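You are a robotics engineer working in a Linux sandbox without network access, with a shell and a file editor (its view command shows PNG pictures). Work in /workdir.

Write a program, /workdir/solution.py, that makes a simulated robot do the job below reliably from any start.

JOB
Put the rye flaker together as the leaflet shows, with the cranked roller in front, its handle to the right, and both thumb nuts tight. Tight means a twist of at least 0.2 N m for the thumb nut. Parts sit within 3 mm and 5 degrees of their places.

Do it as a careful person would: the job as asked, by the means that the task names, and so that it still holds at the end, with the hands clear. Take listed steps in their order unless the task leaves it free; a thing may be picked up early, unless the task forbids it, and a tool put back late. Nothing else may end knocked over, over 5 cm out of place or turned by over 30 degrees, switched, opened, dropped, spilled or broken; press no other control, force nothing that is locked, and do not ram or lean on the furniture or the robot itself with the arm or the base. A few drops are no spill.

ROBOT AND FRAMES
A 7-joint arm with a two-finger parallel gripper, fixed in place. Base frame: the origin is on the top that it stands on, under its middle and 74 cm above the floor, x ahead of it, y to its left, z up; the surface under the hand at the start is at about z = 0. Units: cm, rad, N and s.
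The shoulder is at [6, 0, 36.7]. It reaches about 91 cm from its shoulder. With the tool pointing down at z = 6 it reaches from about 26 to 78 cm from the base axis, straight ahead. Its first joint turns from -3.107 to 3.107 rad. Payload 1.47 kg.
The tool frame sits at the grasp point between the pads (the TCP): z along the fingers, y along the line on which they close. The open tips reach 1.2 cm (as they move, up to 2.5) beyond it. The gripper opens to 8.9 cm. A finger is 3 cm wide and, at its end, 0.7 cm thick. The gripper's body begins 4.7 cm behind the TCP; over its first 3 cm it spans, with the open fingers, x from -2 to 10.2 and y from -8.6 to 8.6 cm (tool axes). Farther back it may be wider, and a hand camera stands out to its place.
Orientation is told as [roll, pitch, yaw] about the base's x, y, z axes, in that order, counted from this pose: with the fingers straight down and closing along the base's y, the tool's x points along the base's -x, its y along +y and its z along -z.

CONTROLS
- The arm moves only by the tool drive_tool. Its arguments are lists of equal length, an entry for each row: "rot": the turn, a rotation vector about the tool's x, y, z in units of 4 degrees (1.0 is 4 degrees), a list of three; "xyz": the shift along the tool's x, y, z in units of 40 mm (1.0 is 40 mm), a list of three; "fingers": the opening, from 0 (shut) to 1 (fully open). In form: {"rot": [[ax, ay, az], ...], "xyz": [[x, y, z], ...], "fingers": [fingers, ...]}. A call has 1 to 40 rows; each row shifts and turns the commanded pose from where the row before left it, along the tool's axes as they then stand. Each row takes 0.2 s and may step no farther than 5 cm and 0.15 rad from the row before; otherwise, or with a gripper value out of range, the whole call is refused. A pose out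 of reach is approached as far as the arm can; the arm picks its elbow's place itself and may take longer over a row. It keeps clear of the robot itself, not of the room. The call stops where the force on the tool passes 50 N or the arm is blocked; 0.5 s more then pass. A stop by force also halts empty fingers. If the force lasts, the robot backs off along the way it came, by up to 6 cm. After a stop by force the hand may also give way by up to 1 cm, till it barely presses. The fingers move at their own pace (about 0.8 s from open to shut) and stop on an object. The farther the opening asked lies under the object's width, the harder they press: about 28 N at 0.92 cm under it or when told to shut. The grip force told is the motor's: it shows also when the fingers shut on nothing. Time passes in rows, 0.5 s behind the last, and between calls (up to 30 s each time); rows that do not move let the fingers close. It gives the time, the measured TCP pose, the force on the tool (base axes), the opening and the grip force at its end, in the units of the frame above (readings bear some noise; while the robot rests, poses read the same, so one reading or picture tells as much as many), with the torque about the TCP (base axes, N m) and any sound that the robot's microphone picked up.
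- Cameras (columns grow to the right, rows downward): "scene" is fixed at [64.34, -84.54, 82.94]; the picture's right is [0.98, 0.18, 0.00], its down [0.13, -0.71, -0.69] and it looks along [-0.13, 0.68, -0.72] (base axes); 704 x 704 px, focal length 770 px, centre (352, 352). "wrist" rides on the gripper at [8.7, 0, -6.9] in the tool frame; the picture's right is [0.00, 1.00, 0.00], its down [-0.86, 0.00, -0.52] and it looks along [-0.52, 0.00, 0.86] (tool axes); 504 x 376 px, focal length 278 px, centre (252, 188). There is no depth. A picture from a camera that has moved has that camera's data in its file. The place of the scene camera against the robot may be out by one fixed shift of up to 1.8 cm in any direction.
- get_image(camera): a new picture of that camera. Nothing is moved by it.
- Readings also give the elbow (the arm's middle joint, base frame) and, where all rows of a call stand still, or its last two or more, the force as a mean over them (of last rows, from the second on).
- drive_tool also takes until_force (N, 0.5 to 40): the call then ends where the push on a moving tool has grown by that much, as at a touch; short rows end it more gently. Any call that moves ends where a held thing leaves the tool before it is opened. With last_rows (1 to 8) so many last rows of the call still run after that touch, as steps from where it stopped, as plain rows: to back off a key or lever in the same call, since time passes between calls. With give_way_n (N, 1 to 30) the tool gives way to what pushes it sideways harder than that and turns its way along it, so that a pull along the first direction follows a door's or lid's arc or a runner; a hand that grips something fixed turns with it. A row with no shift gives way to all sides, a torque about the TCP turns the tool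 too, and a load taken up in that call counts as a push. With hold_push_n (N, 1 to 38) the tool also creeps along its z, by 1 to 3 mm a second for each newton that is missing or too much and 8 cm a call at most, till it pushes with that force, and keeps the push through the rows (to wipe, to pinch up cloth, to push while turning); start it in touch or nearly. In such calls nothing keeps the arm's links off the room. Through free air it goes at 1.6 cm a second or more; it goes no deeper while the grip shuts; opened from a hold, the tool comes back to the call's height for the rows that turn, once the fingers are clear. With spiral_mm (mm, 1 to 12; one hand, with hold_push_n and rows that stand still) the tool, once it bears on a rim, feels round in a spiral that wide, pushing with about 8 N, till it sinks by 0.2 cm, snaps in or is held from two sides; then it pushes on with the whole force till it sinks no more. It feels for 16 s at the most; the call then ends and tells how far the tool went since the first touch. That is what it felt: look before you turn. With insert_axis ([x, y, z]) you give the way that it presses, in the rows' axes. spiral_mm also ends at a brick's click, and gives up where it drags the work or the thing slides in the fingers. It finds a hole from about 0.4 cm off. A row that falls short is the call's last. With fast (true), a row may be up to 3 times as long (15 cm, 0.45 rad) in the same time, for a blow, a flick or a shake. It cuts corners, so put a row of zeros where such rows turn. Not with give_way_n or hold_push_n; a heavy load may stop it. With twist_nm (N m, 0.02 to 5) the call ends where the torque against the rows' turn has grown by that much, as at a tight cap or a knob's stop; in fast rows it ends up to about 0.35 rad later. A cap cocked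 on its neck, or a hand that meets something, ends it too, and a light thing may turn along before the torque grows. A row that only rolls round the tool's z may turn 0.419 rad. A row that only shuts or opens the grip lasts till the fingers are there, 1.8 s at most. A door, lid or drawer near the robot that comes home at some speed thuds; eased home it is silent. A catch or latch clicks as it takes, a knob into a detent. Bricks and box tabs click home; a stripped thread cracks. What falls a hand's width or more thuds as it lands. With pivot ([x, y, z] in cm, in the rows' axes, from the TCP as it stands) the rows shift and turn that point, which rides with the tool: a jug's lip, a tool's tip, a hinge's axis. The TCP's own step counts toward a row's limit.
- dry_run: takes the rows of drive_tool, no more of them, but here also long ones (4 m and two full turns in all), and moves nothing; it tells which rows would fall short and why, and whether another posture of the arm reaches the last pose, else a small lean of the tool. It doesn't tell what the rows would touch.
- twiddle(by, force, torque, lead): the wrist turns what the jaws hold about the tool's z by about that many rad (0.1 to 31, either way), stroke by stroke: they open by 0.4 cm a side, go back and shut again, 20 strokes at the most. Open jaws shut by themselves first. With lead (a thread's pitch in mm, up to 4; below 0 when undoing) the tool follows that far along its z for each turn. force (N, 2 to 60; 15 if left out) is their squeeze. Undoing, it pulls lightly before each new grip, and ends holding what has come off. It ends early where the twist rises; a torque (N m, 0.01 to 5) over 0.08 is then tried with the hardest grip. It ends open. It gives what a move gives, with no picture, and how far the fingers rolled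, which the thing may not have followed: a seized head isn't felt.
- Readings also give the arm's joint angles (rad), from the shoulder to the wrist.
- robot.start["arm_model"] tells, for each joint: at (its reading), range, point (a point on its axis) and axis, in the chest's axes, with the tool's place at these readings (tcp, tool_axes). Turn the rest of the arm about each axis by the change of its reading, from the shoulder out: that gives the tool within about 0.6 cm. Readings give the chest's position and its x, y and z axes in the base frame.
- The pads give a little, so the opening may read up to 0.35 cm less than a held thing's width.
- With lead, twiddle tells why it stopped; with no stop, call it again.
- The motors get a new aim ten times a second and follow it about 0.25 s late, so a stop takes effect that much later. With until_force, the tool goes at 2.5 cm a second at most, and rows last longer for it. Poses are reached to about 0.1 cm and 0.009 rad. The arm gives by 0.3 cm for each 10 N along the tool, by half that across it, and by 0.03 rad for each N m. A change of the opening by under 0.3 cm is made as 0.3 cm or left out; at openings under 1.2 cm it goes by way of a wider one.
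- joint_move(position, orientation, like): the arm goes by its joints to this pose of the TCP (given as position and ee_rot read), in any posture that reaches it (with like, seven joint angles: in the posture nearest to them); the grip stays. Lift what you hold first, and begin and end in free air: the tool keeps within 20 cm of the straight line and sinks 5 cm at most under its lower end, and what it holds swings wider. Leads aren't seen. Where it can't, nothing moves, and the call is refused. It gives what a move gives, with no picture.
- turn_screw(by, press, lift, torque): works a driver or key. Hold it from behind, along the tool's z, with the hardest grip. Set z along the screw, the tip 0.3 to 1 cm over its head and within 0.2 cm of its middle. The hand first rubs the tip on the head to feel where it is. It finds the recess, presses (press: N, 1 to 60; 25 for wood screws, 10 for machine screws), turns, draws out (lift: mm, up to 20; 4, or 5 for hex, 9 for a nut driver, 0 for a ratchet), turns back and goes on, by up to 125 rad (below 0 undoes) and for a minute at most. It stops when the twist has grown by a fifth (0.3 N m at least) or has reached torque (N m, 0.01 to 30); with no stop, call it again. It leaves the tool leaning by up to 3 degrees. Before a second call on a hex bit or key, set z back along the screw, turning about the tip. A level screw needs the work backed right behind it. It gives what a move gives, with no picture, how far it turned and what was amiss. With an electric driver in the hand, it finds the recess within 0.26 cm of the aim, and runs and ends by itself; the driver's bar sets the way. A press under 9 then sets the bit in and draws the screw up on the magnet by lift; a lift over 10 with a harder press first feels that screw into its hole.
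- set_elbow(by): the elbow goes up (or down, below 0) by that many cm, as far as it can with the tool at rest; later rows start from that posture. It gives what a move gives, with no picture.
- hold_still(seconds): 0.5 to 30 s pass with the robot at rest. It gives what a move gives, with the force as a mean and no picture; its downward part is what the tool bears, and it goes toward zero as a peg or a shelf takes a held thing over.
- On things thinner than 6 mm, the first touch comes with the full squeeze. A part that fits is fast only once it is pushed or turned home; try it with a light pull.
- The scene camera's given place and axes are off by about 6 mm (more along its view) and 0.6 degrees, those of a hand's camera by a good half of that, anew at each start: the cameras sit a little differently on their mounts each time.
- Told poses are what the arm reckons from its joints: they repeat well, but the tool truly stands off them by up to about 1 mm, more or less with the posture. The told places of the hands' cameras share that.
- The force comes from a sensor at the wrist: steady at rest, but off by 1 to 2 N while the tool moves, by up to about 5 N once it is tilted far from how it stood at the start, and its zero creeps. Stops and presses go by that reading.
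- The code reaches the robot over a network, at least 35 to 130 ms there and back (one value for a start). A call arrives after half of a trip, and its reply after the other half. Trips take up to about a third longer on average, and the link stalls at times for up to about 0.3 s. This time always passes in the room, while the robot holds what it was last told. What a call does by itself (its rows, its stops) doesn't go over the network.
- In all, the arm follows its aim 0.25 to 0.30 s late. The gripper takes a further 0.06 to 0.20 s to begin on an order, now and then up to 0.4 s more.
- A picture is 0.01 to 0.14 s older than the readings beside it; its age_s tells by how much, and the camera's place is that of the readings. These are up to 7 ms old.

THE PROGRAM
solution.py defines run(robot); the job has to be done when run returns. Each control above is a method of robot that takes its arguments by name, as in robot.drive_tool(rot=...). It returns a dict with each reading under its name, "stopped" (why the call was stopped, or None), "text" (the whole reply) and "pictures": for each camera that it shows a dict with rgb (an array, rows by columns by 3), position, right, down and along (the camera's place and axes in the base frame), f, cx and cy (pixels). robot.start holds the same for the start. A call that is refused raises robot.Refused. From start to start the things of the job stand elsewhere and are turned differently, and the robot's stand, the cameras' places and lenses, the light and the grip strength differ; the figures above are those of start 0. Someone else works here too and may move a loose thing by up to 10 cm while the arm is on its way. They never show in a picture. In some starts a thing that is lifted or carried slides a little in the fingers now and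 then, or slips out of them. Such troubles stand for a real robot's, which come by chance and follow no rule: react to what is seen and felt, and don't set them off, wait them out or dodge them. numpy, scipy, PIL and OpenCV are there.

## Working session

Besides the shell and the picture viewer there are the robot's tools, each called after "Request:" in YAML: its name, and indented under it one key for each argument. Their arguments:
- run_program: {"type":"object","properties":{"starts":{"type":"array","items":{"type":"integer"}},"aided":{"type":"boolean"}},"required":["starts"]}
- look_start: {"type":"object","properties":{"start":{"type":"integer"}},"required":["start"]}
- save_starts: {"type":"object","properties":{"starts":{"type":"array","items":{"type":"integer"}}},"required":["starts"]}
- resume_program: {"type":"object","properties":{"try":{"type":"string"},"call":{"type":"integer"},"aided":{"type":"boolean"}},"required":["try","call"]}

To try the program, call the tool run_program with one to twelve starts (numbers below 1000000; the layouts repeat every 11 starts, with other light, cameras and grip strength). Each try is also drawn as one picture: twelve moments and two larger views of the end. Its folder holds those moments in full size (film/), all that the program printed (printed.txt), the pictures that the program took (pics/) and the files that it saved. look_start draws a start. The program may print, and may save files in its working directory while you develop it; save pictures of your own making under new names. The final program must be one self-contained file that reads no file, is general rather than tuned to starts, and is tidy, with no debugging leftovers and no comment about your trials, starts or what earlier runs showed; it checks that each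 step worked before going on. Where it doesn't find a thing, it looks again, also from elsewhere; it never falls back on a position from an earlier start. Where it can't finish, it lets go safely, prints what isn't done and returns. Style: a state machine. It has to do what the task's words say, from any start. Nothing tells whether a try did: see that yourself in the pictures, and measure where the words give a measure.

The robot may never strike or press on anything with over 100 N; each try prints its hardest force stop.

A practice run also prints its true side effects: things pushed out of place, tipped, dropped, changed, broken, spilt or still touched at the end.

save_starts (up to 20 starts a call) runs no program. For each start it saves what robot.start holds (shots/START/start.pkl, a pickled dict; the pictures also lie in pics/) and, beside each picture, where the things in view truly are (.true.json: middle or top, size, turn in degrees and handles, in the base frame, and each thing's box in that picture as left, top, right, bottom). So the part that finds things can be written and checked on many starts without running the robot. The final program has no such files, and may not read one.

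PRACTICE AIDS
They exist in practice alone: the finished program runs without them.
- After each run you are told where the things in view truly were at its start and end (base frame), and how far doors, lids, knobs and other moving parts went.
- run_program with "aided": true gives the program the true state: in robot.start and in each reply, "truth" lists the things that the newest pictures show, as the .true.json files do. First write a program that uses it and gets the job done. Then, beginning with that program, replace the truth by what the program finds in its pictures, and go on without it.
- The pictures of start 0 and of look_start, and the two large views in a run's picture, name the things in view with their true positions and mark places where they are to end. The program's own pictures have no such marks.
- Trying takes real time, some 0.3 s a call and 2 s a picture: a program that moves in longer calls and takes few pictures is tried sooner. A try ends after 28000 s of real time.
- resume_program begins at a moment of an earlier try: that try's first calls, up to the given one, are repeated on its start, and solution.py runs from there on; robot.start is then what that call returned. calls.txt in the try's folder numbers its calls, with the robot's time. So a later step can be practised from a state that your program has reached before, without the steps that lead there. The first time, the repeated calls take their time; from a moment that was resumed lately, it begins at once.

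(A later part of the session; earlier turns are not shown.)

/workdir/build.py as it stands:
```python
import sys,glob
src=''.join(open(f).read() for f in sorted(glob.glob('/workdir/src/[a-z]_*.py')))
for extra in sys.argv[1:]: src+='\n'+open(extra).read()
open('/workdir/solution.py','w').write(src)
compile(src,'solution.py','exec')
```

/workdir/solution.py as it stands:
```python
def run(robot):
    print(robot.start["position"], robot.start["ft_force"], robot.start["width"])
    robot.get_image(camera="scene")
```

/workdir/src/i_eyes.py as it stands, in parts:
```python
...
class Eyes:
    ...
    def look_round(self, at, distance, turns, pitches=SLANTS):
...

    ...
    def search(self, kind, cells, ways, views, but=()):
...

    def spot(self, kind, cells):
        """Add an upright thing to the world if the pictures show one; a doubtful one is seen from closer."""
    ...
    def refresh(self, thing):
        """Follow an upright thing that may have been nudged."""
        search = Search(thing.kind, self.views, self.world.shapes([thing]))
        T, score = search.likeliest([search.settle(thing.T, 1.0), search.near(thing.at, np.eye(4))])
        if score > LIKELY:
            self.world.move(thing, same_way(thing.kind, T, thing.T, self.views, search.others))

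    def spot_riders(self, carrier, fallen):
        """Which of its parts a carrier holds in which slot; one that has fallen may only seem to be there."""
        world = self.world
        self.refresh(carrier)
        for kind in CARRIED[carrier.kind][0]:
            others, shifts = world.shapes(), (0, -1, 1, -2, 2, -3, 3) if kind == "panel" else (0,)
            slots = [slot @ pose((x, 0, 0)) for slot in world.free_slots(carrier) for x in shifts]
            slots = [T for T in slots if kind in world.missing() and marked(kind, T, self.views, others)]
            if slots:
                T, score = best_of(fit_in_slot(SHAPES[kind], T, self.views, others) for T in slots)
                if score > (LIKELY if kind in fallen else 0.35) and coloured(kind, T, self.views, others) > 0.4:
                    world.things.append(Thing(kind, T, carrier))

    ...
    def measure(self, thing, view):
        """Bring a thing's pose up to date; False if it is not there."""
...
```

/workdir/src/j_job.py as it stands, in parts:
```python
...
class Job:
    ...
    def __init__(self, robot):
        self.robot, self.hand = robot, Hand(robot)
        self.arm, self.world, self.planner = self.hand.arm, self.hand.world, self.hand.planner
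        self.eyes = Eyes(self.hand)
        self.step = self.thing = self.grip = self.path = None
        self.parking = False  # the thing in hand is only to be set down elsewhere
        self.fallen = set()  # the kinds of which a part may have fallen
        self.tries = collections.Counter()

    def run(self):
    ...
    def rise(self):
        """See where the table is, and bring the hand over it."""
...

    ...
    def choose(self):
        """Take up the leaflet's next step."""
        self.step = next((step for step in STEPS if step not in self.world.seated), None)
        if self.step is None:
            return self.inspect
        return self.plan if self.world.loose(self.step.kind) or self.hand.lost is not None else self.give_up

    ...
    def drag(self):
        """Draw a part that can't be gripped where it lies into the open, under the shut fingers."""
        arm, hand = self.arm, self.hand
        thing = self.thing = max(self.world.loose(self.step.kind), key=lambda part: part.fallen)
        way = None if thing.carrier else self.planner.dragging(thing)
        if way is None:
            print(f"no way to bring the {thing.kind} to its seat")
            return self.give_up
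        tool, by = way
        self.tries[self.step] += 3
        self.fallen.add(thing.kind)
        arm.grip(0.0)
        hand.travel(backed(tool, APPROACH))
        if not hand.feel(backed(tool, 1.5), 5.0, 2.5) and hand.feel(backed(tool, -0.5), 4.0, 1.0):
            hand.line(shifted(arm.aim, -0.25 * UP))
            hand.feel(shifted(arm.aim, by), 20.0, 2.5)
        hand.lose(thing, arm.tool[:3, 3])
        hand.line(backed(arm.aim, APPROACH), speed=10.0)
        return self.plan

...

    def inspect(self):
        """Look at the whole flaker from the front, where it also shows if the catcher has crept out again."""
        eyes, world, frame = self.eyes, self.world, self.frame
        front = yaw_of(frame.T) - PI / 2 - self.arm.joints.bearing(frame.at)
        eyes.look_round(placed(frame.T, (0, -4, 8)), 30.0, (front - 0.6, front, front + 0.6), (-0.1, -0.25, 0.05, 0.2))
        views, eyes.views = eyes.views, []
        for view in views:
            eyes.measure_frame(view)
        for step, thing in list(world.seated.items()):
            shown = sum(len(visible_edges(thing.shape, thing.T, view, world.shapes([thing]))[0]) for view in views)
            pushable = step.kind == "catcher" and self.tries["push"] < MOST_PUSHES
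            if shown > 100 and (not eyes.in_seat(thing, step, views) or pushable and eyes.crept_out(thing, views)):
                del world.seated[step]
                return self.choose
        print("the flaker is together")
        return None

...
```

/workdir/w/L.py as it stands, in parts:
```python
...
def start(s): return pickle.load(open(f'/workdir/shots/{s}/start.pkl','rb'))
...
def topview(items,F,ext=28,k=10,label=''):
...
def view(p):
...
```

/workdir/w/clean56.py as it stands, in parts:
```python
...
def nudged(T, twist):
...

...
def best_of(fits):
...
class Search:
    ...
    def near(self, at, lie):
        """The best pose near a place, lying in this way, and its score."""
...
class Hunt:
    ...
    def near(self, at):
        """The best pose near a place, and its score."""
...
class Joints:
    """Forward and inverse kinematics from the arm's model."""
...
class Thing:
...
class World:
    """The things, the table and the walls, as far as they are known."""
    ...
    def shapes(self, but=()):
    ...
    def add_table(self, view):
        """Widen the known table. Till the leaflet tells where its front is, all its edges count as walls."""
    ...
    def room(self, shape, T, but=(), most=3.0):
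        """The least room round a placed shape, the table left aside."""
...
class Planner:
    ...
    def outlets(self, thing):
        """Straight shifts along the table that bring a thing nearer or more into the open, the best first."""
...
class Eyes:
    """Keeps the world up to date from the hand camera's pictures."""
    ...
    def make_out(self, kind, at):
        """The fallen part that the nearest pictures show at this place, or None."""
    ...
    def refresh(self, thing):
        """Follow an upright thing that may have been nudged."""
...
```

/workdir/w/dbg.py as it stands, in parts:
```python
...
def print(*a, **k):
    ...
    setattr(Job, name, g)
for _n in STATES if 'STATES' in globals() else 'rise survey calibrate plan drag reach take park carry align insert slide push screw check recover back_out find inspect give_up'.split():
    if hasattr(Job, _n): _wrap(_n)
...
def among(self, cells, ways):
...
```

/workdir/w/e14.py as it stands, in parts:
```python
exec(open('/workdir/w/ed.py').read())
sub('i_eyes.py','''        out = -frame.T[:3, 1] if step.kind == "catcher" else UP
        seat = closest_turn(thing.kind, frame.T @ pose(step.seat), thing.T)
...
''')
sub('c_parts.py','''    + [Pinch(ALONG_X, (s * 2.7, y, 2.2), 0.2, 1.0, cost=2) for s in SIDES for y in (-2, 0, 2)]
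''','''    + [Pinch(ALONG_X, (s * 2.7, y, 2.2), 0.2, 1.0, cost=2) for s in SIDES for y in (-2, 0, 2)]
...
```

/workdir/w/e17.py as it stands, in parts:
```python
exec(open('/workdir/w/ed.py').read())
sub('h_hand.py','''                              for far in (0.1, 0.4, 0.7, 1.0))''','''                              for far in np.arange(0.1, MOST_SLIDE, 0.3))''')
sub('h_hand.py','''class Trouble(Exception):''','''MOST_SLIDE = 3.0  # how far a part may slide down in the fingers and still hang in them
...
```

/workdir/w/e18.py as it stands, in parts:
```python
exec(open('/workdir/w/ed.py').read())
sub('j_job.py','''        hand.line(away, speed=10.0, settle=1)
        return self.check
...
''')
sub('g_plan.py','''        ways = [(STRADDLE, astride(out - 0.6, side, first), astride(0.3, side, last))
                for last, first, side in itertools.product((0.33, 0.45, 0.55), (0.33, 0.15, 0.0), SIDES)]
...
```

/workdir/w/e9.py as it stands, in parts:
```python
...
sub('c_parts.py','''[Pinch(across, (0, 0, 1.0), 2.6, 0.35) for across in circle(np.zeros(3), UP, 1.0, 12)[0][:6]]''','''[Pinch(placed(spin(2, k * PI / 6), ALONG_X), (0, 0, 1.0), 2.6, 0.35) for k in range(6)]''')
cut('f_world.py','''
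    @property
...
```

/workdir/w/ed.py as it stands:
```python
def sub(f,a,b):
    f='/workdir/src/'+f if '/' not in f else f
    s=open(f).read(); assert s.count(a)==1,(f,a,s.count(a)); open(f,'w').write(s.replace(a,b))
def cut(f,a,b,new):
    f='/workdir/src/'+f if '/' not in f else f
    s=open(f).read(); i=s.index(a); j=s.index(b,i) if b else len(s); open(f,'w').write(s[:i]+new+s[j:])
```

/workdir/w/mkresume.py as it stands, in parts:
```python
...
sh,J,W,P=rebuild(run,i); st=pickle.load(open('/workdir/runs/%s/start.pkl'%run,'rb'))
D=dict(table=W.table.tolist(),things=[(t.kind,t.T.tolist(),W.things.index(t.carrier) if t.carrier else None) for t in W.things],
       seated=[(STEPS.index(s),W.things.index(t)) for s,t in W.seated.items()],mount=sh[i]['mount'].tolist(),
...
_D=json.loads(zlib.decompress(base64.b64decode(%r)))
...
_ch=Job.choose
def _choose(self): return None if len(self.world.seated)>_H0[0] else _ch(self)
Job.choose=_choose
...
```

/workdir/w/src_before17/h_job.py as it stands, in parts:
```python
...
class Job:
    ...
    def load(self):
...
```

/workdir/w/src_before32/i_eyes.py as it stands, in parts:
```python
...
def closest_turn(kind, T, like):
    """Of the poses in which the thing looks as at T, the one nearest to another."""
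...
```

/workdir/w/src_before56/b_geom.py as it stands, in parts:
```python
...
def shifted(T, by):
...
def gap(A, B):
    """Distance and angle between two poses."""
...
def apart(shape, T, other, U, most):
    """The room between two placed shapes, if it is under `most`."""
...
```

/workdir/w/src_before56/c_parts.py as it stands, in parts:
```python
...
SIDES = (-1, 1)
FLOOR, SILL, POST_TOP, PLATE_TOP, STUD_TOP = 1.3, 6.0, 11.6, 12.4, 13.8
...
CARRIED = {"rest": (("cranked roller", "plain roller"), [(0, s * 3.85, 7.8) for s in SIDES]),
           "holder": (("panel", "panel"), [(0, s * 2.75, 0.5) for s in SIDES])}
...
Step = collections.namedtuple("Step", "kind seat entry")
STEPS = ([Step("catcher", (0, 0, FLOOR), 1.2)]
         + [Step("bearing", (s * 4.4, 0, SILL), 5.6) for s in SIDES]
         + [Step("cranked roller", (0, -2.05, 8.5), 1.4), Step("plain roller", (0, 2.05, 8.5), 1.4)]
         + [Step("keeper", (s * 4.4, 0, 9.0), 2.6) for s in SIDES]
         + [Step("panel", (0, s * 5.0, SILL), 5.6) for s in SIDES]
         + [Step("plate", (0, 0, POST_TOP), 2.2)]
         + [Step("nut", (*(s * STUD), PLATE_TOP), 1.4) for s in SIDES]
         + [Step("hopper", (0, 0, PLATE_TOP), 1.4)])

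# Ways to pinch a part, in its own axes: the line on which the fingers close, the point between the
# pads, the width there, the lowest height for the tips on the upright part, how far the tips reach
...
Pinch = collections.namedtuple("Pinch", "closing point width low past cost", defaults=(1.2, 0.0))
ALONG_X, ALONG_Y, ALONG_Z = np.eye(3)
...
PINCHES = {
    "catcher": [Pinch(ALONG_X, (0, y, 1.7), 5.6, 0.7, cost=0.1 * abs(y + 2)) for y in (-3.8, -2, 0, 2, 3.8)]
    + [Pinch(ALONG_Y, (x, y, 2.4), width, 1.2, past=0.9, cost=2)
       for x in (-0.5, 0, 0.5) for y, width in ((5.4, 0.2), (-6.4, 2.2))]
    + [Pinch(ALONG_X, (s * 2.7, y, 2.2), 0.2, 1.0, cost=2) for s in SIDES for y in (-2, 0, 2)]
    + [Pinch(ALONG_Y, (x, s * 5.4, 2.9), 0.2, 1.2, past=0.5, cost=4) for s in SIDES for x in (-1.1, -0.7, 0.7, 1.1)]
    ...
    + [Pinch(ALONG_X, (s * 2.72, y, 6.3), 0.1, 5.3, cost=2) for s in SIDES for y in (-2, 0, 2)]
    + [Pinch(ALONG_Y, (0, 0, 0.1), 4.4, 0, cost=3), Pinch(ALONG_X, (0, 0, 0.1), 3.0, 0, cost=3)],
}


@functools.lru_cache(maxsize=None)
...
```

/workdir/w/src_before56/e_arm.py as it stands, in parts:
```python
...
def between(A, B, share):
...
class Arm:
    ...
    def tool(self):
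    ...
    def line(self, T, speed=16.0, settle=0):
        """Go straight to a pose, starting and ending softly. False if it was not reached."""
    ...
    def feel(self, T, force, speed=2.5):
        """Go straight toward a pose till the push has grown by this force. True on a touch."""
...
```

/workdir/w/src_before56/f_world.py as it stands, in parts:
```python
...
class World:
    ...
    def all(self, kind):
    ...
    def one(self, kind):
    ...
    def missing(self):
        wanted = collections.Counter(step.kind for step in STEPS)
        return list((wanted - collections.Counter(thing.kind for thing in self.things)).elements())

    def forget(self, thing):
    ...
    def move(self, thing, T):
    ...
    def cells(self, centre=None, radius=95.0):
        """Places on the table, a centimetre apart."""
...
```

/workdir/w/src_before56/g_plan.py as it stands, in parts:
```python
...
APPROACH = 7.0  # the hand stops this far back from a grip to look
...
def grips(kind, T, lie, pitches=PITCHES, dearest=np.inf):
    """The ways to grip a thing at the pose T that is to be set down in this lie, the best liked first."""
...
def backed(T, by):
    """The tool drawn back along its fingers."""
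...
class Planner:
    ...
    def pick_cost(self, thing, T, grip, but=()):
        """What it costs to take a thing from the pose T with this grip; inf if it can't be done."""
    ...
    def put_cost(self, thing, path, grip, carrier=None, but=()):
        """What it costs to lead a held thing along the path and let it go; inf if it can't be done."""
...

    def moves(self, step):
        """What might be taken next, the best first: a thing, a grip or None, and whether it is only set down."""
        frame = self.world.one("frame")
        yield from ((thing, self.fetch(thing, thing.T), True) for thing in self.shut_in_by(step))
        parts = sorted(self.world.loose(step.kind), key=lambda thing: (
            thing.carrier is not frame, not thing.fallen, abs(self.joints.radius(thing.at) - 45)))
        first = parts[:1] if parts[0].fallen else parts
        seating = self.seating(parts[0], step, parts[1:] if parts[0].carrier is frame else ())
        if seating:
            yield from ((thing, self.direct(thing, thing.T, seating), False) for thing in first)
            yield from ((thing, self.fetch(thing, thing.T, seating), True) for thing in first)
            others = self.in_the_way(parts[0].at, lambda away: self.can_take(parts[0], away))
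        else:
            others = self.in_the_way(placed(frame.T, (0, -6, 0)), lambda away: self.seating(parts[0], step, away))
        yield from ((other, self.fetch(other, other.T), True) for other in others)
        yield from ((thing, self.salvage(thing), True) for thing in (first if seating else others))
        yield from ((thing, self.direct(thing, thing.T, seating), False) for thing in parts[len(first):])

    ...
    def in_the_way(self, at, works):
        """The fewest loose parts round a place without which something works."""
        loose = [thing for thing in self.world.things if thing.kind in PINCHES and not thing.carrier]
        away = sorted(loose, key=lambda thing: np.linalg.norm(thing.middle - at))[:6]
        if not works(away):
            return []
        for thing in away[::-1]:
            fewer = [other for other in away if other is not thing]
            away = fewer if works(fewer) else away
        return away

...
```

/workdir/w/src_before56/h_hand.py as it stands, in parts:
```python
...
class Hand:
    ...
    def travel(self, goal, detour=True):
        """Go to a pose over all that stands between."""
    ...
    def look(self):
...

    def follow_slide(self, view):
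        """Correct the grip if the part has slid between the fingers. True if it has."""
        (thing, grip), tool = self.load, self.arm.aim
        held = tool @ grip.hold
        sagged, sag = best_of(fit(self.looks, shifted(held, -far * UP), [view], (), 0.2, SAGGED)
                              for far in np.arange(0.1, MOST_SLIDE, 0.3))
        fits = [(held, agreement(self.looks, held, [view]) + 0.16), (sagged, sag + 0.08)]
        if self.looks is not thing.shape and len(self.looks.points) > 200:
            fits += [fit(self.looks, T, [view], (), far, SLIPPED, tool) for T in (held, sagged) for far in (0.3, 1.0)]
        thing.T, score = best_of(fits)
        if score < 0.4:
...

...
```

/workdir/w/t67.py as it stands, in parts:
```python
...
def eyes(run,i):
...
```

```bash
cd /workdir && python3 build.py && sed -n 85,214p src/e_arm.py; sed -n 290,420p src/d_vision.py; grep -n "def closest_turn" -A8 src/*.py
```

```text
    return pose(A[:3, 3] + share * (B[:3, 3] - A[:3, 3]), A[:3, :3] @ turned(share * turn))


class Arm:
    """Drives the robot and keeps track of the pose that it was last told."""

    def __init__(self, robot):
        self.robot = robot
        self.joints = Joints(robot.start)
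        self.reading = robot.start
        self.aim = self.tool
        self.opening = FULL_OPEN

    @property
    def tool(self):
        turn = Rotation.from_euler("xyz", self.reading["ee_rot"]).as_matrix()
        return pose(self.reading["position"], turn) @ FINGERS_DOWN

    @property
    def q(self):
        return np.array(self.reading["joint angles"])

    @property
    def width(self):
        return self.reading["width"]

    @property
    def force(self):
        return np.array(self.reading["ft_force"])

    @property
    def let_go(self):
        """Whether the last call ended because a held thing left the fingers."""
        return "left" in (self.reading["stopped"] or "")

    def rows(self, poses):
        rot, xyz, last = [], [], self.aim
        for T in poses:
            step = inverse(last) @ T
            rot.append((np.degrees(turn_vector(step[:3, :3])) / 4).tolist())
            xyz.append((step[:3, 3] / 4).tolist())
            last = T
        return {"rot": rot, "xyz": xyz, "fingers": [self.opening / FULL_OPEN] * len(rot)}

    def drive(self, poses, **options):
        """Run through these poses, a row each. False if the call was stopped."""
        for first in range(0, len(poses), 40):
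            part, start = poses[first:first + 40], self.aim
            self.reading = self.robot.drive_tool(**self.rows(part), **options)
            self.aim = part[-1]
            if self.reading["stopped"]:
                self.aim = self.stopped_at(start, part[-1]) if "row's line" in self.reading["stopped"] else self.tool
                return False
        return True

    def stopped_at(self, start, end):
        way = end[:3, 3] - start[:3, 3]
        return between(start, end, way @ (self.tool[:3, 3] - start[:3, 3]) / max(way @ way, 1e-9))

    def line(self, T, speed=16.0, settle=0):
        """Go straight to a pose, starting and ending softly. False if it was not reached."""
        far, angle = gap(self.aim, T)
        count = int(np.ceil(PI / 2 * max(far / (0.2 * speed), angle / min(0.14, 0.01 * speed), 0.1)))
        shares = (1 - np.cos(np.arange(1, count + 1) * PI / count)) / 2
        if not self.drive([between(self.aim, T, s) for s in shares] + [T] * settle):
            return False
        if gap(self.tool, T)[0] > 0.7:
            self.aim = self.tool
            return False
        return True

    def feel(self, T, force, speed=2.5):
        """Go straight toward a pose till the push has grown by this force. True on a touch."""
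        count = int(np.ceil(max(gap(self.aim, T)[0] / (0.2 * speed), 1)))
        return not self.drive([between(self.aim, T, (k + 1) / count) for k in range(count)], until_force=force)

    def swing(self, T, q, halvings=3):
        """Go by the joints, in shorter pieces if the robot refuses. False if it does not get there."""
        angles = Rotation.from_matrix((T @ FINGERS_DOWN)[:3, :3]).as_euler("xyz")
        try:
            self.reading = self.robot.joint_move(position=T[:3, 3].tolist(), orientation=angles.tolist(),
                                                 like=q.tolist())
        except self.robot.Refused:
            half = (self.q + q) / 2
            pieces = ((self.joints.forward(half)[0], half), (T, q))
            return halvings > 0 and all(self.swing(*piece, halvings - 1) for piece in pieces)
        there = not self.reading["stopped"] and gap(self.tool, T)[0] < 0.7
        self.aim = T if there else self.tool
        return there

    def unwind(self):
        """Turn the wrist to the middle of its range and bring the elbow up; the TCP stays in its place."""
        q = self.q * (1, 1, 1, 1, 1, 1, 0)
        self.swing(self.joints.forward(q)[0], q)
        with contextlib.suppress(self.robot.Refused):
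            self.reading = self.robot.set_elbow(by=20.0)
        self.aim = self.tool

    def grip(self, opening):
        self.opening = float(np.clip(opening, 0, FULL_OPEN))
        self.drive([self.aim])

    def rest(self, rows=3):
        """Stand still; gives the mean force."""
        self.drive([self.aim] * rows)
        return self.force

    def roll(self, angle, **options):
        """Turn the tool about its z. False if the call was stopped."""
        count = int(abs(angle) / 0.14) + 1
        return self.drive([self.aim @ spin(2, angle * (k + 1) / count) for k in range(count)], **options)

    def run_down(self):
        """Turn a nut some turns down its thread, stroke by stroke."""
        self.reading = self.robot.twiddle(by=22.0, force=20.0, torque=MOST_TWIST, lead=NUT_PITCH)
        self.aim, self.opening = self.tool, self.width

    def stroke(self, at, opening):
        """Grip a nut anew with the TCP at this place and turn it on. True if it bears a tight twist."""
        self.roll(-1.5 - self.q[6])
        self.line(tool_pose(at, yaw_of(self.aim @ FINGERS_DOWN)))
        self.grip(0.0)
        self.rest(2)
        self.roll(3.0, twist_nm=TIGHT)
        tight = "torque" in (self.reading["stopped"] or "")
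        if tight:
            self.roll(0.4, twist_nm=MOST_TWIST)
        self.grip(opening)
        self.rest(1)
        return tight

def rim_up(T, views):
    """The catcher's outline is much the same upside down: its pose is turned over if its light rim shows on top."""
    over = turned_over(T)
    across = placed(over, [[(s * x, y, 3.4) for x in np.linspace(2.0, 3.0, 9)] for s in SIDES for y in range(-4, 5)])
    tones = np.vstack([pick(view.tones, view.project(across)).mean(2) for view in views])
    return over if T[2, 2] < -0.7 and np.median(tones.max(1) - tones[:, 0]) > 0.04 else T


def closest_turn(kind, T, like):
    """Of the poses in which the thing looks much as at T, the one nearest to another."""
    count = 360 if kind == "nut" and abs(T[2, 2]) > 0.9 else 2 if kind == "frame" else min(TURNS[kind], 2)
    return min((T @ spin(2, 2 * PI * k / count) for k in range(count)), key=lambda U: gap(U, like)[1])


def same_way(kind, T, like, views, others):
    """The same for a pose that was just fitted. The catcher's box has like ends: only its knob tells them apart."""
    def merit(U):
        knob = painted(MARKS[kind][0], placed(U, mark_points(kind)), views, others)
        return 40 * knob + evidence(SHAPES[kind], U, views, others) + 6 * U[:3, 1] @ like[:3, 1]

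    if kind != "catcher":
        return closest_turn(kind, T, like)
    T = turned_over(T) if T[:3, 2] @ like[:3, 2] < -0.7 else T
    return max((T, T @ spin(2, PI)), key=merit)


def fit_in_slot(shape, T, views, others):
    """Fit a part that sits in a slot, or has come down a little askew on it."""
    askew, score = fit(shape, T, views, others, 0.8, IN_SEAT, T)
    return best_of([fit(shape, T, views, others, 0.4, IN_SLOT, T), (askew, score - 0.12)])


def likeness(kind, T, views, others):
    """A score for a pose that counts both edges and colour, whatever lies round the thing."""
    return np.sqrt(agreement(SHAPES[kind], T, views, others) * coloured(kind, T, views, others))


class Search:
    """Looks for a kind of thing in some views: first by its colour and outline, then by its edges."""

    def __init__(self, kind, views, others=()):
        self.kind, self.shape, self.others = kind, SHAPES[kind], list(others)
        self.layers = {}
        for view in views:
            table = view.paint("table")
            own = 0.3 * ~table + 0.7 * view.paint(COLOURS[kind])
            mark = view.paint(MARKS[kind][0]) if kind in MARKS else table
            layers = np.dstack([np.ones_like(own), own, table, mark]) * view.uncovered(others)[..., None]
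            self.layers[view] = layers.astype(np.float32)
        self.rim = 0.5 + 0.1 * self.shape.radius
        points = np.random.default_rng(0).uniform(self.shape.low - self.rim, self.shape.high + self.rim, (6000, 3))
        outside = self.shape.distance(points) / self.rim
        self.inner, self.outer = points[outside < 0][:60], points[(outside > 0.4) & (outside < 1)][:200]

    def best_views(self, T):
        """The few views that show most of a thing at this pose."""
        shown = {view: pick(layers, view.project(placed(T, self.inner)))[:, 0].mean() ** 2
                 / np.linalg.norm(view.eye - T[:3, 3]) for view, layers in self.layers.items()}
        return sorted(shown, key=shown.get)[-4:]

    def shares(self, views, points_for, shifts):
        """For each shift, the shares of the points that show the thing's colour, the table and the mark."""
        total = np.full((len(shifts), 4), (4.0, 0, 0, 0))
        for view in views:
            total += pick(self.layers[view], view.project(points_for(view) + shifts[:, None])).sum(1)
        return (total[:, 1:] / total[:, :1]).T

    def match(self, views, T, shifts=np.zeros((1, 3))):
        """How well the thing's colour lies inside its outline and the table's round it."""
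        def around(view):
            missed = np.isinf(self.shape.crossing(placed(inverse(T), view.eye), self.outer, 0.3 * self.rim))
            return placed(T, self.outer[missed])

        score = self.shares(views, lambda view: placed(T, self.inner), shifts)[0]
        score *= 0.3 + 0.7 * self.shares(views, around, shifts)[1]
        if self.kind in MARKS:
            spot = placed(T, mark_points(self.kind))
            score *= 0.65 + 0.5 * self.shares(views, lambda view: spot, shifts)[2]
        return score

    def has_gone(self, T):
        """Whether the table shows where the thing should be."""
        return self.shares(self.layers, lambda view: placed(T, self.inner), np.zeros((1, 3)))[1, 0] > 0.65

    def settle(self, T, slack, play=ON_TABLE):
        """Fit the edges from this pose on; the score counts both edges and colour."""
        views = self.best_views(T)
        T, edges = fit(self.shape, T, views, self.others, slack, play)
        return T, np.sqrt(edges * self.match(views, T)[0])

    def likeliest(self, fits):
        return likeliest(self.shape, fits, self.best_views(best_of(fits)[0]), self.others)

    def near(self, at, lie):
        """The best pose near a place, lying in this way, and its score."""
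        steps = np.linspace(-1, 1, 11) * (0.5 + 0.45 * self.shape.radius)
        shifts = np.array([(x, y, 0) for x in steps for y in steps])
        turns = TURNS[self.kind] if abs(lie[2, 2]) > 0.9 else 1
        views, tried = self.best_views(pose(at) @ lie), []
        for yaw in np.arange(0, 2 * PI / turns, self.rim / self.shape.radius):
            T = upright(at[0], at[1], yaw) @ lie
            scores = self.match(views, T, shifts)
            tried.append((scores.max(), yaw, shifted(T, shifts[scores.argmax()])))
        tried.sort(key=lambda t: -t[0])
        best, yaws = (tried[0][2], 0.0), []
        for score, yaw, T in tried:
            fresh = all(abs(wrap((yaw - y) * turns)) / turns > 0.6 for y in yaws)
            if score > max(0.25, 0.7 * tried[0][0]) and fresh and len(yaws) < 4:
                yaws.append(yaw)
                best = best_of([best, self.settle(T, 0.8 * self.rim)])
        return best

    def among(self, cells, ways):
        """The best pose, lying in one of these ways, at the cells that have most of the thing's colour."""
        cloud = np.array([placed(spin(2, 2.4 * k) @ ways[k % len(ways)], p) for k, p in enumerate(self.inner[:24])])
        ring = circle(np.zeros(3), UP, self.shape.radius + 2, 12)[0]
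        votes = self.shares(self.layers, lambda view: cloud, cells)[0]
        votes *= np.minimum(0.3 + self.shares(self.layers, lambda view: ring, cells)[1], 1)
        best = (np.eye(4), 0.0)
        for _ in range(5):
            if best[1] > SURE or votes.max() < 0.25:
                break
            at = cells[votes.argmax()]
            best = best_of([best, self.likeliest([self.near(at, lie) for lie in ways])])
            votes[np.linalg.norm(cells - at, axis=1) < self.shape.radius] = 0
        return best


class Hunt:
    """Looks for a fallen thing that may lie on or against others, in any turn.
src/d_vision.py:299:def closest_turn(kind, T, like):
src/d_vision.py-300-    """Of the poses in which the thing looks much as at T, the one nearest to another."""
src/d_vision.py-301-    count = 360 if kind == "nut" and abs(T[2, 2]) > 0.9 else 2 if kind == "frame" else min(TURNS[kind], 2)
src/d_vision.py-302-    return min((T @ spin(2, 2 * PI * k / count) for k in range(count)), key=lambda U: gap(U, like)[1])
src/d_vision.py-303-
src/d_vision.py-304-
src/d_vision.py-305-def same_way(kind, T, like, views, others):
src/d_vision.py-306-    """The same for a pose that was just fitted. The catcher's box has like ends: only its knob tells them apart."""
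src/d_vision.py-307-    def merit(U):
```

```bash
cd /workdir && cp -r src w/src_before59 && python3 - <<'EOF'
exec(open('w/ed.py').read())
sub('c_parts.py','''         + [Step("hopper", (0, 0, PLATE_TOP), 1.4)])
''','''         + [Step("hopper", (0, 0, PLATE_TOP), 1.4)])
PARTS = collections.Counter(step.kind for step in STEPS)
''')
sub('c_parts.py','''    + [Pinch(ALONG_Y, (0, 0, 0.1), 4.4, 0, cost=3), Pinch(ALONG_X, (0, 0, 0.1), 3.0, 0, cost=3)],
''','''    + [Pinch(ALONG_Y, (0, 0, 0.1), 4.4, 0, cost=3), Pinch(ALONG_X, (0, 0, 0.1), 3.0, 0, cost=3)],
    "rest": [Pinch(ALONG_X, (s * 4.4, 0, 6.0), 1.2, 4.0) for s in SIDES],
    "holder": [Pinch(ALONG_Y, (x, s * 2.75, 1.5), 2.14, 0.8, cost=0.1 * abs(x)) for s in SIDES for x in (0, -3, 3)],
''')
sub('e_arm.py','''        count = int(np.ceil(max(gap(self.aim, T)[0] / (0.2 * speed), 1)))
''','''        far, angle = gap(self.aim, T)
        count = int(np.ceil(max(far / (0.2 * speed), angle / 0.1, 1)))
''')
sub('f_world.py','''        wanted = collections.Counter(step.kind for step in STEPS)
        return list((wanted - collections''','''        return list((PARTS - collections''')
sub('g_plan.py','if thing.kind in PINCHES and not thing.carrier]','if thing.kind in PARTS and not thing.carrier]')
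sub('g_plan.py','if thing.kind in PINCHES and not thing.carrier\n','if thing.kind in PARTS and not thing.carrier\n')
sub('g_plan.py','''    def moves(self, step):
''','''    def sliding(self, thing, home):
        """A grip that slides a thing along the table to its home, or most of the way, and where to; or None."""
        for share, grip in itertools.product((1.0, 0.85, 0.7), grips(thing.kind, thing.T, np.eye(4))):
            end = between(thing.T, home, share)
            if np.isfinite(self.pick_cost(thing, thing.T, grip) + self.put_cost(thing, [thing.T, end], grip)):
                return grip, end
        return None

    def moves(self, step):
''')
sub('h_hand.py','''    def follow_slide(self, view):
''','''    def slide_along(self, thing, grip, T):
        """Come down round a thing, slide it along the table to a pose and rise."""
        arm = self.arm
        if not self.feel(grip.tool(thing.T), 5.0, 2.5):
            arm.grip(grip.width - 1.2)
            self.feel(grip.tool(shifted(T, 0.1 * UP)), 12.0, 2.5)
            self.world.move(thing, arm.aim @ grip.hold)
            arm.grip(grip.loose)
        self.line(shifted(arm.aim, APPROACH * UP), speed=10.0)

    def follow_slide(self, view):
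''')
sub('i_eyes.py','''        """Follow an upright thing that may have been nudged."""
''','''        """Follow an upright thing that may have been nudged; a rest or holder may have been drawn farther."""
''')
sub('i_eyes.py','''search.near(thing.at, np.eye(4))])
        if score > LIKELY:
''','''search.near(thing.at, np.eye(4))])
        if score < SURE and thing.kind in CARRIED:
            T, score = best_of([(T, score), search.among(self.world.cells(thing.at, 13.0), [np.eye(4)])])
        if score > LIKELY:
''')
sub('i_eyes.py','''    def spot_riders(self, carrier, fallen):
''','''    def spot_again(self, kind, at):
        """The rest or the holder as new pictures round this place show it, or None."""
        world = self.world
        self.look_round(at, 40.0, (-0.9, 0.9))
        for thing in world.all(kind):
            world.forget(thing)
        self.spot(kind, world.cells(at, 20.0))
        self.views = []
        return world.one(kind)

    def spot_riders(self, carrier, fallen):
''')
sub('j_job.py','''        self.tries = collections.Counter()
''','''        self.homes = {}  # where the rest or the holder stood before a part was dragged on or beside it
        self.tries = collections.Counter()
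''')
sub('j_job.py','''        if self.step is None:
            return self.inspect
''','''        if self.step is None:
            return self.put_back if self.homes else self.inspect
''')
sub('j_job.py','''        self.fallen.add(thing.kind)
        arm.grip(0.0)
''','''        self.fallen.add(thing.kind)
        for other in self.world.things:
            if other.kind in CARRIED and apart(thing.shape, thing.T, other.shape, other.T, 2.0) < 2.0:
                self.homes.setdefault(other.kind, other.T)
        arm.grip(0.0)
''')
sub('j_job.py','''    def inspect(self):
''','''    def put_back(self):
        """Slide the rest or the holder back to its place if a dragged part has taken it along."""
        kind, home = next(iter(self.homes.items()))
        self.tries[kind] += 1
        thing = self.eyes.spot_again(kind, home[:3, 3])
        home = closest_turn(kind, home, thing.T) if thing else home
        far, angle = gap(home, thing.T) if thing else (np.inf, 0.0)
        astray = far > 2.0 or angle > 0.25
        way = thing and astray and self.tries[kind] < 5 and self.planner.sliding(thing, home)
        if not way:
            if astray:
                print(f"not done: putting the {kind} back in its place")
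            del self.homes[kind]
            return self.choose
        grip, end = way
        self.arm.grip(grip.opening)
        self.hand.travel(backed(grip.tool(thing.T), APPROACH))
        before = thing.T
        if self.eyes.measure(thing, self.hand.look()) and gap(before, thing.T)[0] < 1.0:
            self.hand.slide_along(thing, grip, end)
        return self.put_back

    def inspect(self):
''')
sub('w/dbg.py','find inspect give_up','find put_back inspect give_up')
EOF
awk 'length>120' src/*.py; grep -n "def apart" -A16 src/b_geom.py; grep -n "PINCHES" src/*.py; python3 build.py w/dbg.py
```

```text
191:def apart(shape, T, other, U, most):
192-    """The room between two placed shapes, if it is under `most`."""
193-    if np.linalg.norm(placed(T, shape.middle) - placed(U, other.middle)) > shape.radius + other.radius + most:
194-        return most
195-    into = inverse(U) @ T
196-    return shape.nearest(placed(inverse(into), other.probes), other.nearest(placed(into, shape.probes), most))
src/c_parts.py:190:PINCHES = {
src/c_parts.py:223:    shape, found = SHAPES[kind], list(PINCHES[kind])
src/g_plan.py:41:    for pinch, side, pitch in itertools.product([p for p in PINCHES[kind] if p.cost < dearest], SIDES, pitches):
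```

Request:
run_program:
  starts: [138]

```text
start 138: the program ran to its end; ended at 1030 s after 491 calls; force stops 0; side effects: none; picture: runs/059_start138/film.png
truly, at the start (base frame, cm): flaker frame middle [38.0, -32.8, 6.9], turned -175.0 degrees; enamel catcher middle [70.1, -37.6, 1.7], turned 58.0 degrees; bronze bearing middle [33.1, -16.2, 1.5], turned -1.0 degrees; black keeper middle [32.0, -7.0, 1.3], turned 139.0 degrees; green panel middle [52.5, -32.6, 3.3], turned 180.0 degrees; bronze bearing middle [72.4, -25.7, 1.5], turned -123.0 degrees; black keeper middle [33.2, -47.5, 1.3], turned 114.0 degrees; green panel middle [52.5, -38.1, 3.3], turned 180.0 degrees; cranked roller middle [10.2, -35.6, 5.4], turned -170.0 degrees; plain roller middle [14.5, -42.7, 7.8], turned -170.0 degrees; top plate middle [14.1, -19.4, 1.1], turned 33.0 degrees; copper hopper middle [-3.8, -35.6, 3.6], turned -178.0 degrees; thumb nut middle [28.1, -19.0, 0.8], turned 79.0 degrees; thumb nut middle [24.8, -31.6, 0.8], turned -77.0 degrees; roller rest middle [13.8, -38.9, 4.0], turned -170.0 degrees; panel holder middle [52.5, -35.3, 1.1], turned 180.0 degrees
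truly, at the end (base frame, cm): flaker frame middle [38.0, -32.8, 6.9], turned -175.0 degrees; enamel catcher middle [38.1, -34.0, 3.1], turned -175.0 degrees; bronze bearing middle [42.6, -34.7, 7.5], turned -175.0 degrees; black keeper middle [33.8, -35.5, 10.3], turned -175.0 degrees; green panel middle [37.8, -30.1, 8.8], turned 6.0 degrees; bronze bearing middle [33.8, -35.5, 7.5], turned 5.0 degrees; black keeper middle [42.6, -34.7, 10.3], turned -175.0 degrees; cranked roller middle [35.0, -33.4, 6.1], turned -175.0 degrees; plain roller middle [38.4, -37.1, 8.5], turned 6.0 degrees; top plate middle [38.2, -35.1, 12.7], turned -175.0 degrees; copper hopper middle [38.2, -35.0, 16.0], turned 5.0 degrees; thumb nut middle [34.2, -40.6, 13.2], turned -120.0 degrees; thumb nut middle [42.2, -29.6, 13.2], turned 96.0 degrees; panel holder middle [52.4, -35.3, 1.1], turned -180.0 degrees; roller rest middle [13.8, -38.8, 4.0], turned -169.0 degrees; leaflet middle [38.7, -61.1, 13.3], turned -180.0 degrees
trouble: the hopper is not where it was
the flaker is together
```

```bash
cd /workdir && python3 - <<'EOF'
exec(open('w/ed.py').read())
sub('w/mkresume.py',"D=dict(table=","if os.environ.get('DROP'): W.things=[t for t in W.things if t.kind not in fallen or t in W.seated.values()]\nD=dict(full=bool(os.environ.get('FULL')),table=")
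sub('w/mkresume.py',"return None if len(self.world.seated)>_H0[0] else","return None if len(self.world.seated)>_H0[0] and not _D['full'] else")
EOF
grep -n "== check panel" -A1 runs/059_start138/log.txt | head
```

```text
759:== check panel panel
760-292 picture 69
--
813:== check panel panel
814-316 picture 75
```

```bash
cd /workdir && DROP=1 FULL=1 python3 w/mkresume.py 059_start138 69 49,-36 panel && python3 build.py w/dbg.py w/resume.py && grep -n "dbg2" -r w/*.sh 2>/dev/null | head -2; cat w/dbg2.py | head -20
```

```text
call 292
_sweep = Planner.sweep_is_clear
_last = {}
def sweep_is_clear(self, start, end, width, load, slack=0.0):
    ok = _sweep(self, start, end, width, load, slack)
    if not slack: _last['q'] = start
    else: log('    SWEEP', ok, 'dq %.2f' % np.abs(start - _last['q']).max(), 'real', start, 'planned', _last['q'], 'end', end)
    return ok
Planner.sweep_is_clear = sweep_is_clear
_line = Arm.line
def line(self, T, speed=16.0, settle=0):
    q0, a0 = self.q, self.aim
    ok = _line(self, T, speed, settle)
    if not ok: log('    SHORT from', q0, a0[:3, 3], 'to', T[:3, 3], T[:3, 2], 'now', self.q, self.tool[:3, 3], self.reading['text'][:400].replace('\n', ' | '))
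    return ok
Arm.line = line
```

Request:
resume_program:
  try: "056_start138"
  call: 318

```text
start 138: the program ran to its end; ended at 632 s after 16 calls; force stops 0; side effects: none; picture: runs/060_start138/film.png
truly, at the start (base frame, cm): flaker frame middle [38.0, -32.8, 6.9], turned -175.0 degrees; enamel catcher middle [70.1, -37.6, 1.7], turned 58.0 degrees; bronze bearing middle [33.1, -16.2, 1.5], turned -1.0 degrees; black keeper middle [32.0, -7.0, 1.3], turned 139.0 degrees; green panel middle [52.5, -32.6, 3.3], turned 180.0 degrees; bronze bearing middle [72.4, -25.7, 1.5], turned -123.0 degrees; black keeper middle [33.2, -47.5, 1.3], turned 114.0 degrees; green panel middle [52.5, -38.1, 3.3], turned 180.0 degrees; cranked roller middle [10.2, -35.6, 5.4], turned -170.0 degrees; plain roller middle [14.5, -42.7, 7.8], turned -170.0 degrees; top plate middle [14.1, -19.4, 1.1], turned 33.0 degrees; copper hopper middle [-3.8, -35.6, 3.6], turned -178.0 degrees; thumb nut middle [28.1, -19.0, 0.8], turned 79.0 degrees; thumb nut middle [24.8, -31.6, 0.8], turned -77.0 degrees; roller rest middle [13.8, -38.9, 4.0], turned -170.0 degrees; panel holder middle [52.5, -35.3, 1.1], turned 180.0 degrees
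truly, at the end (base frame, cm): flaker frame middle [38.0, -32.8, 6.9], turned -175.0 degrees; enamel catcher middle [38.0, -34.0, 3.1], turned -175.0 degrees; bronze bearing middle [42.6, -34.7, 7.5], turned -175.0 degrees; black keeper middle [33.8, -35.5, 10.3], turned -175.0 degrees; green panel middle [48.5, -36.4, 1.9], turned -179.0 degrees; bronze bearing middle [33.8, -35.5, 7.5], turned 5.0 degrees; black keeper middle [42.6, -34.7, 10.3], turned -174.0 degrees; green panel middle [37.7, -30.1, 8.8], turned 5.0 degrees; cranked roller middle [35.0, -33.4, 6.1], turned -175.0 degrees; plain roller middle [38.4, -37.1, 8.5], turned 5.0 degrees; top plate middle [14.1, -19.4, 1.1], turned 33.0 degrees; copper hopper middle [-3.8, -35.6, 3.6], turned -178.0 degrees; thumb nut middle [28.1, -19.0, 0.8], turned 79.0 degrees; thumb nut middle [24.8, -31.6, 0.8], turned -77.0 degrees; panel holder middle [52.4, -35.5, 1.1], turned -179.0 degrees; leaflet middle [38.7, -61.1, 13.3], turned -180.0 degrees
no way to bring the panel to its seat
not done: panel, plate, nut, nut, hopper
```

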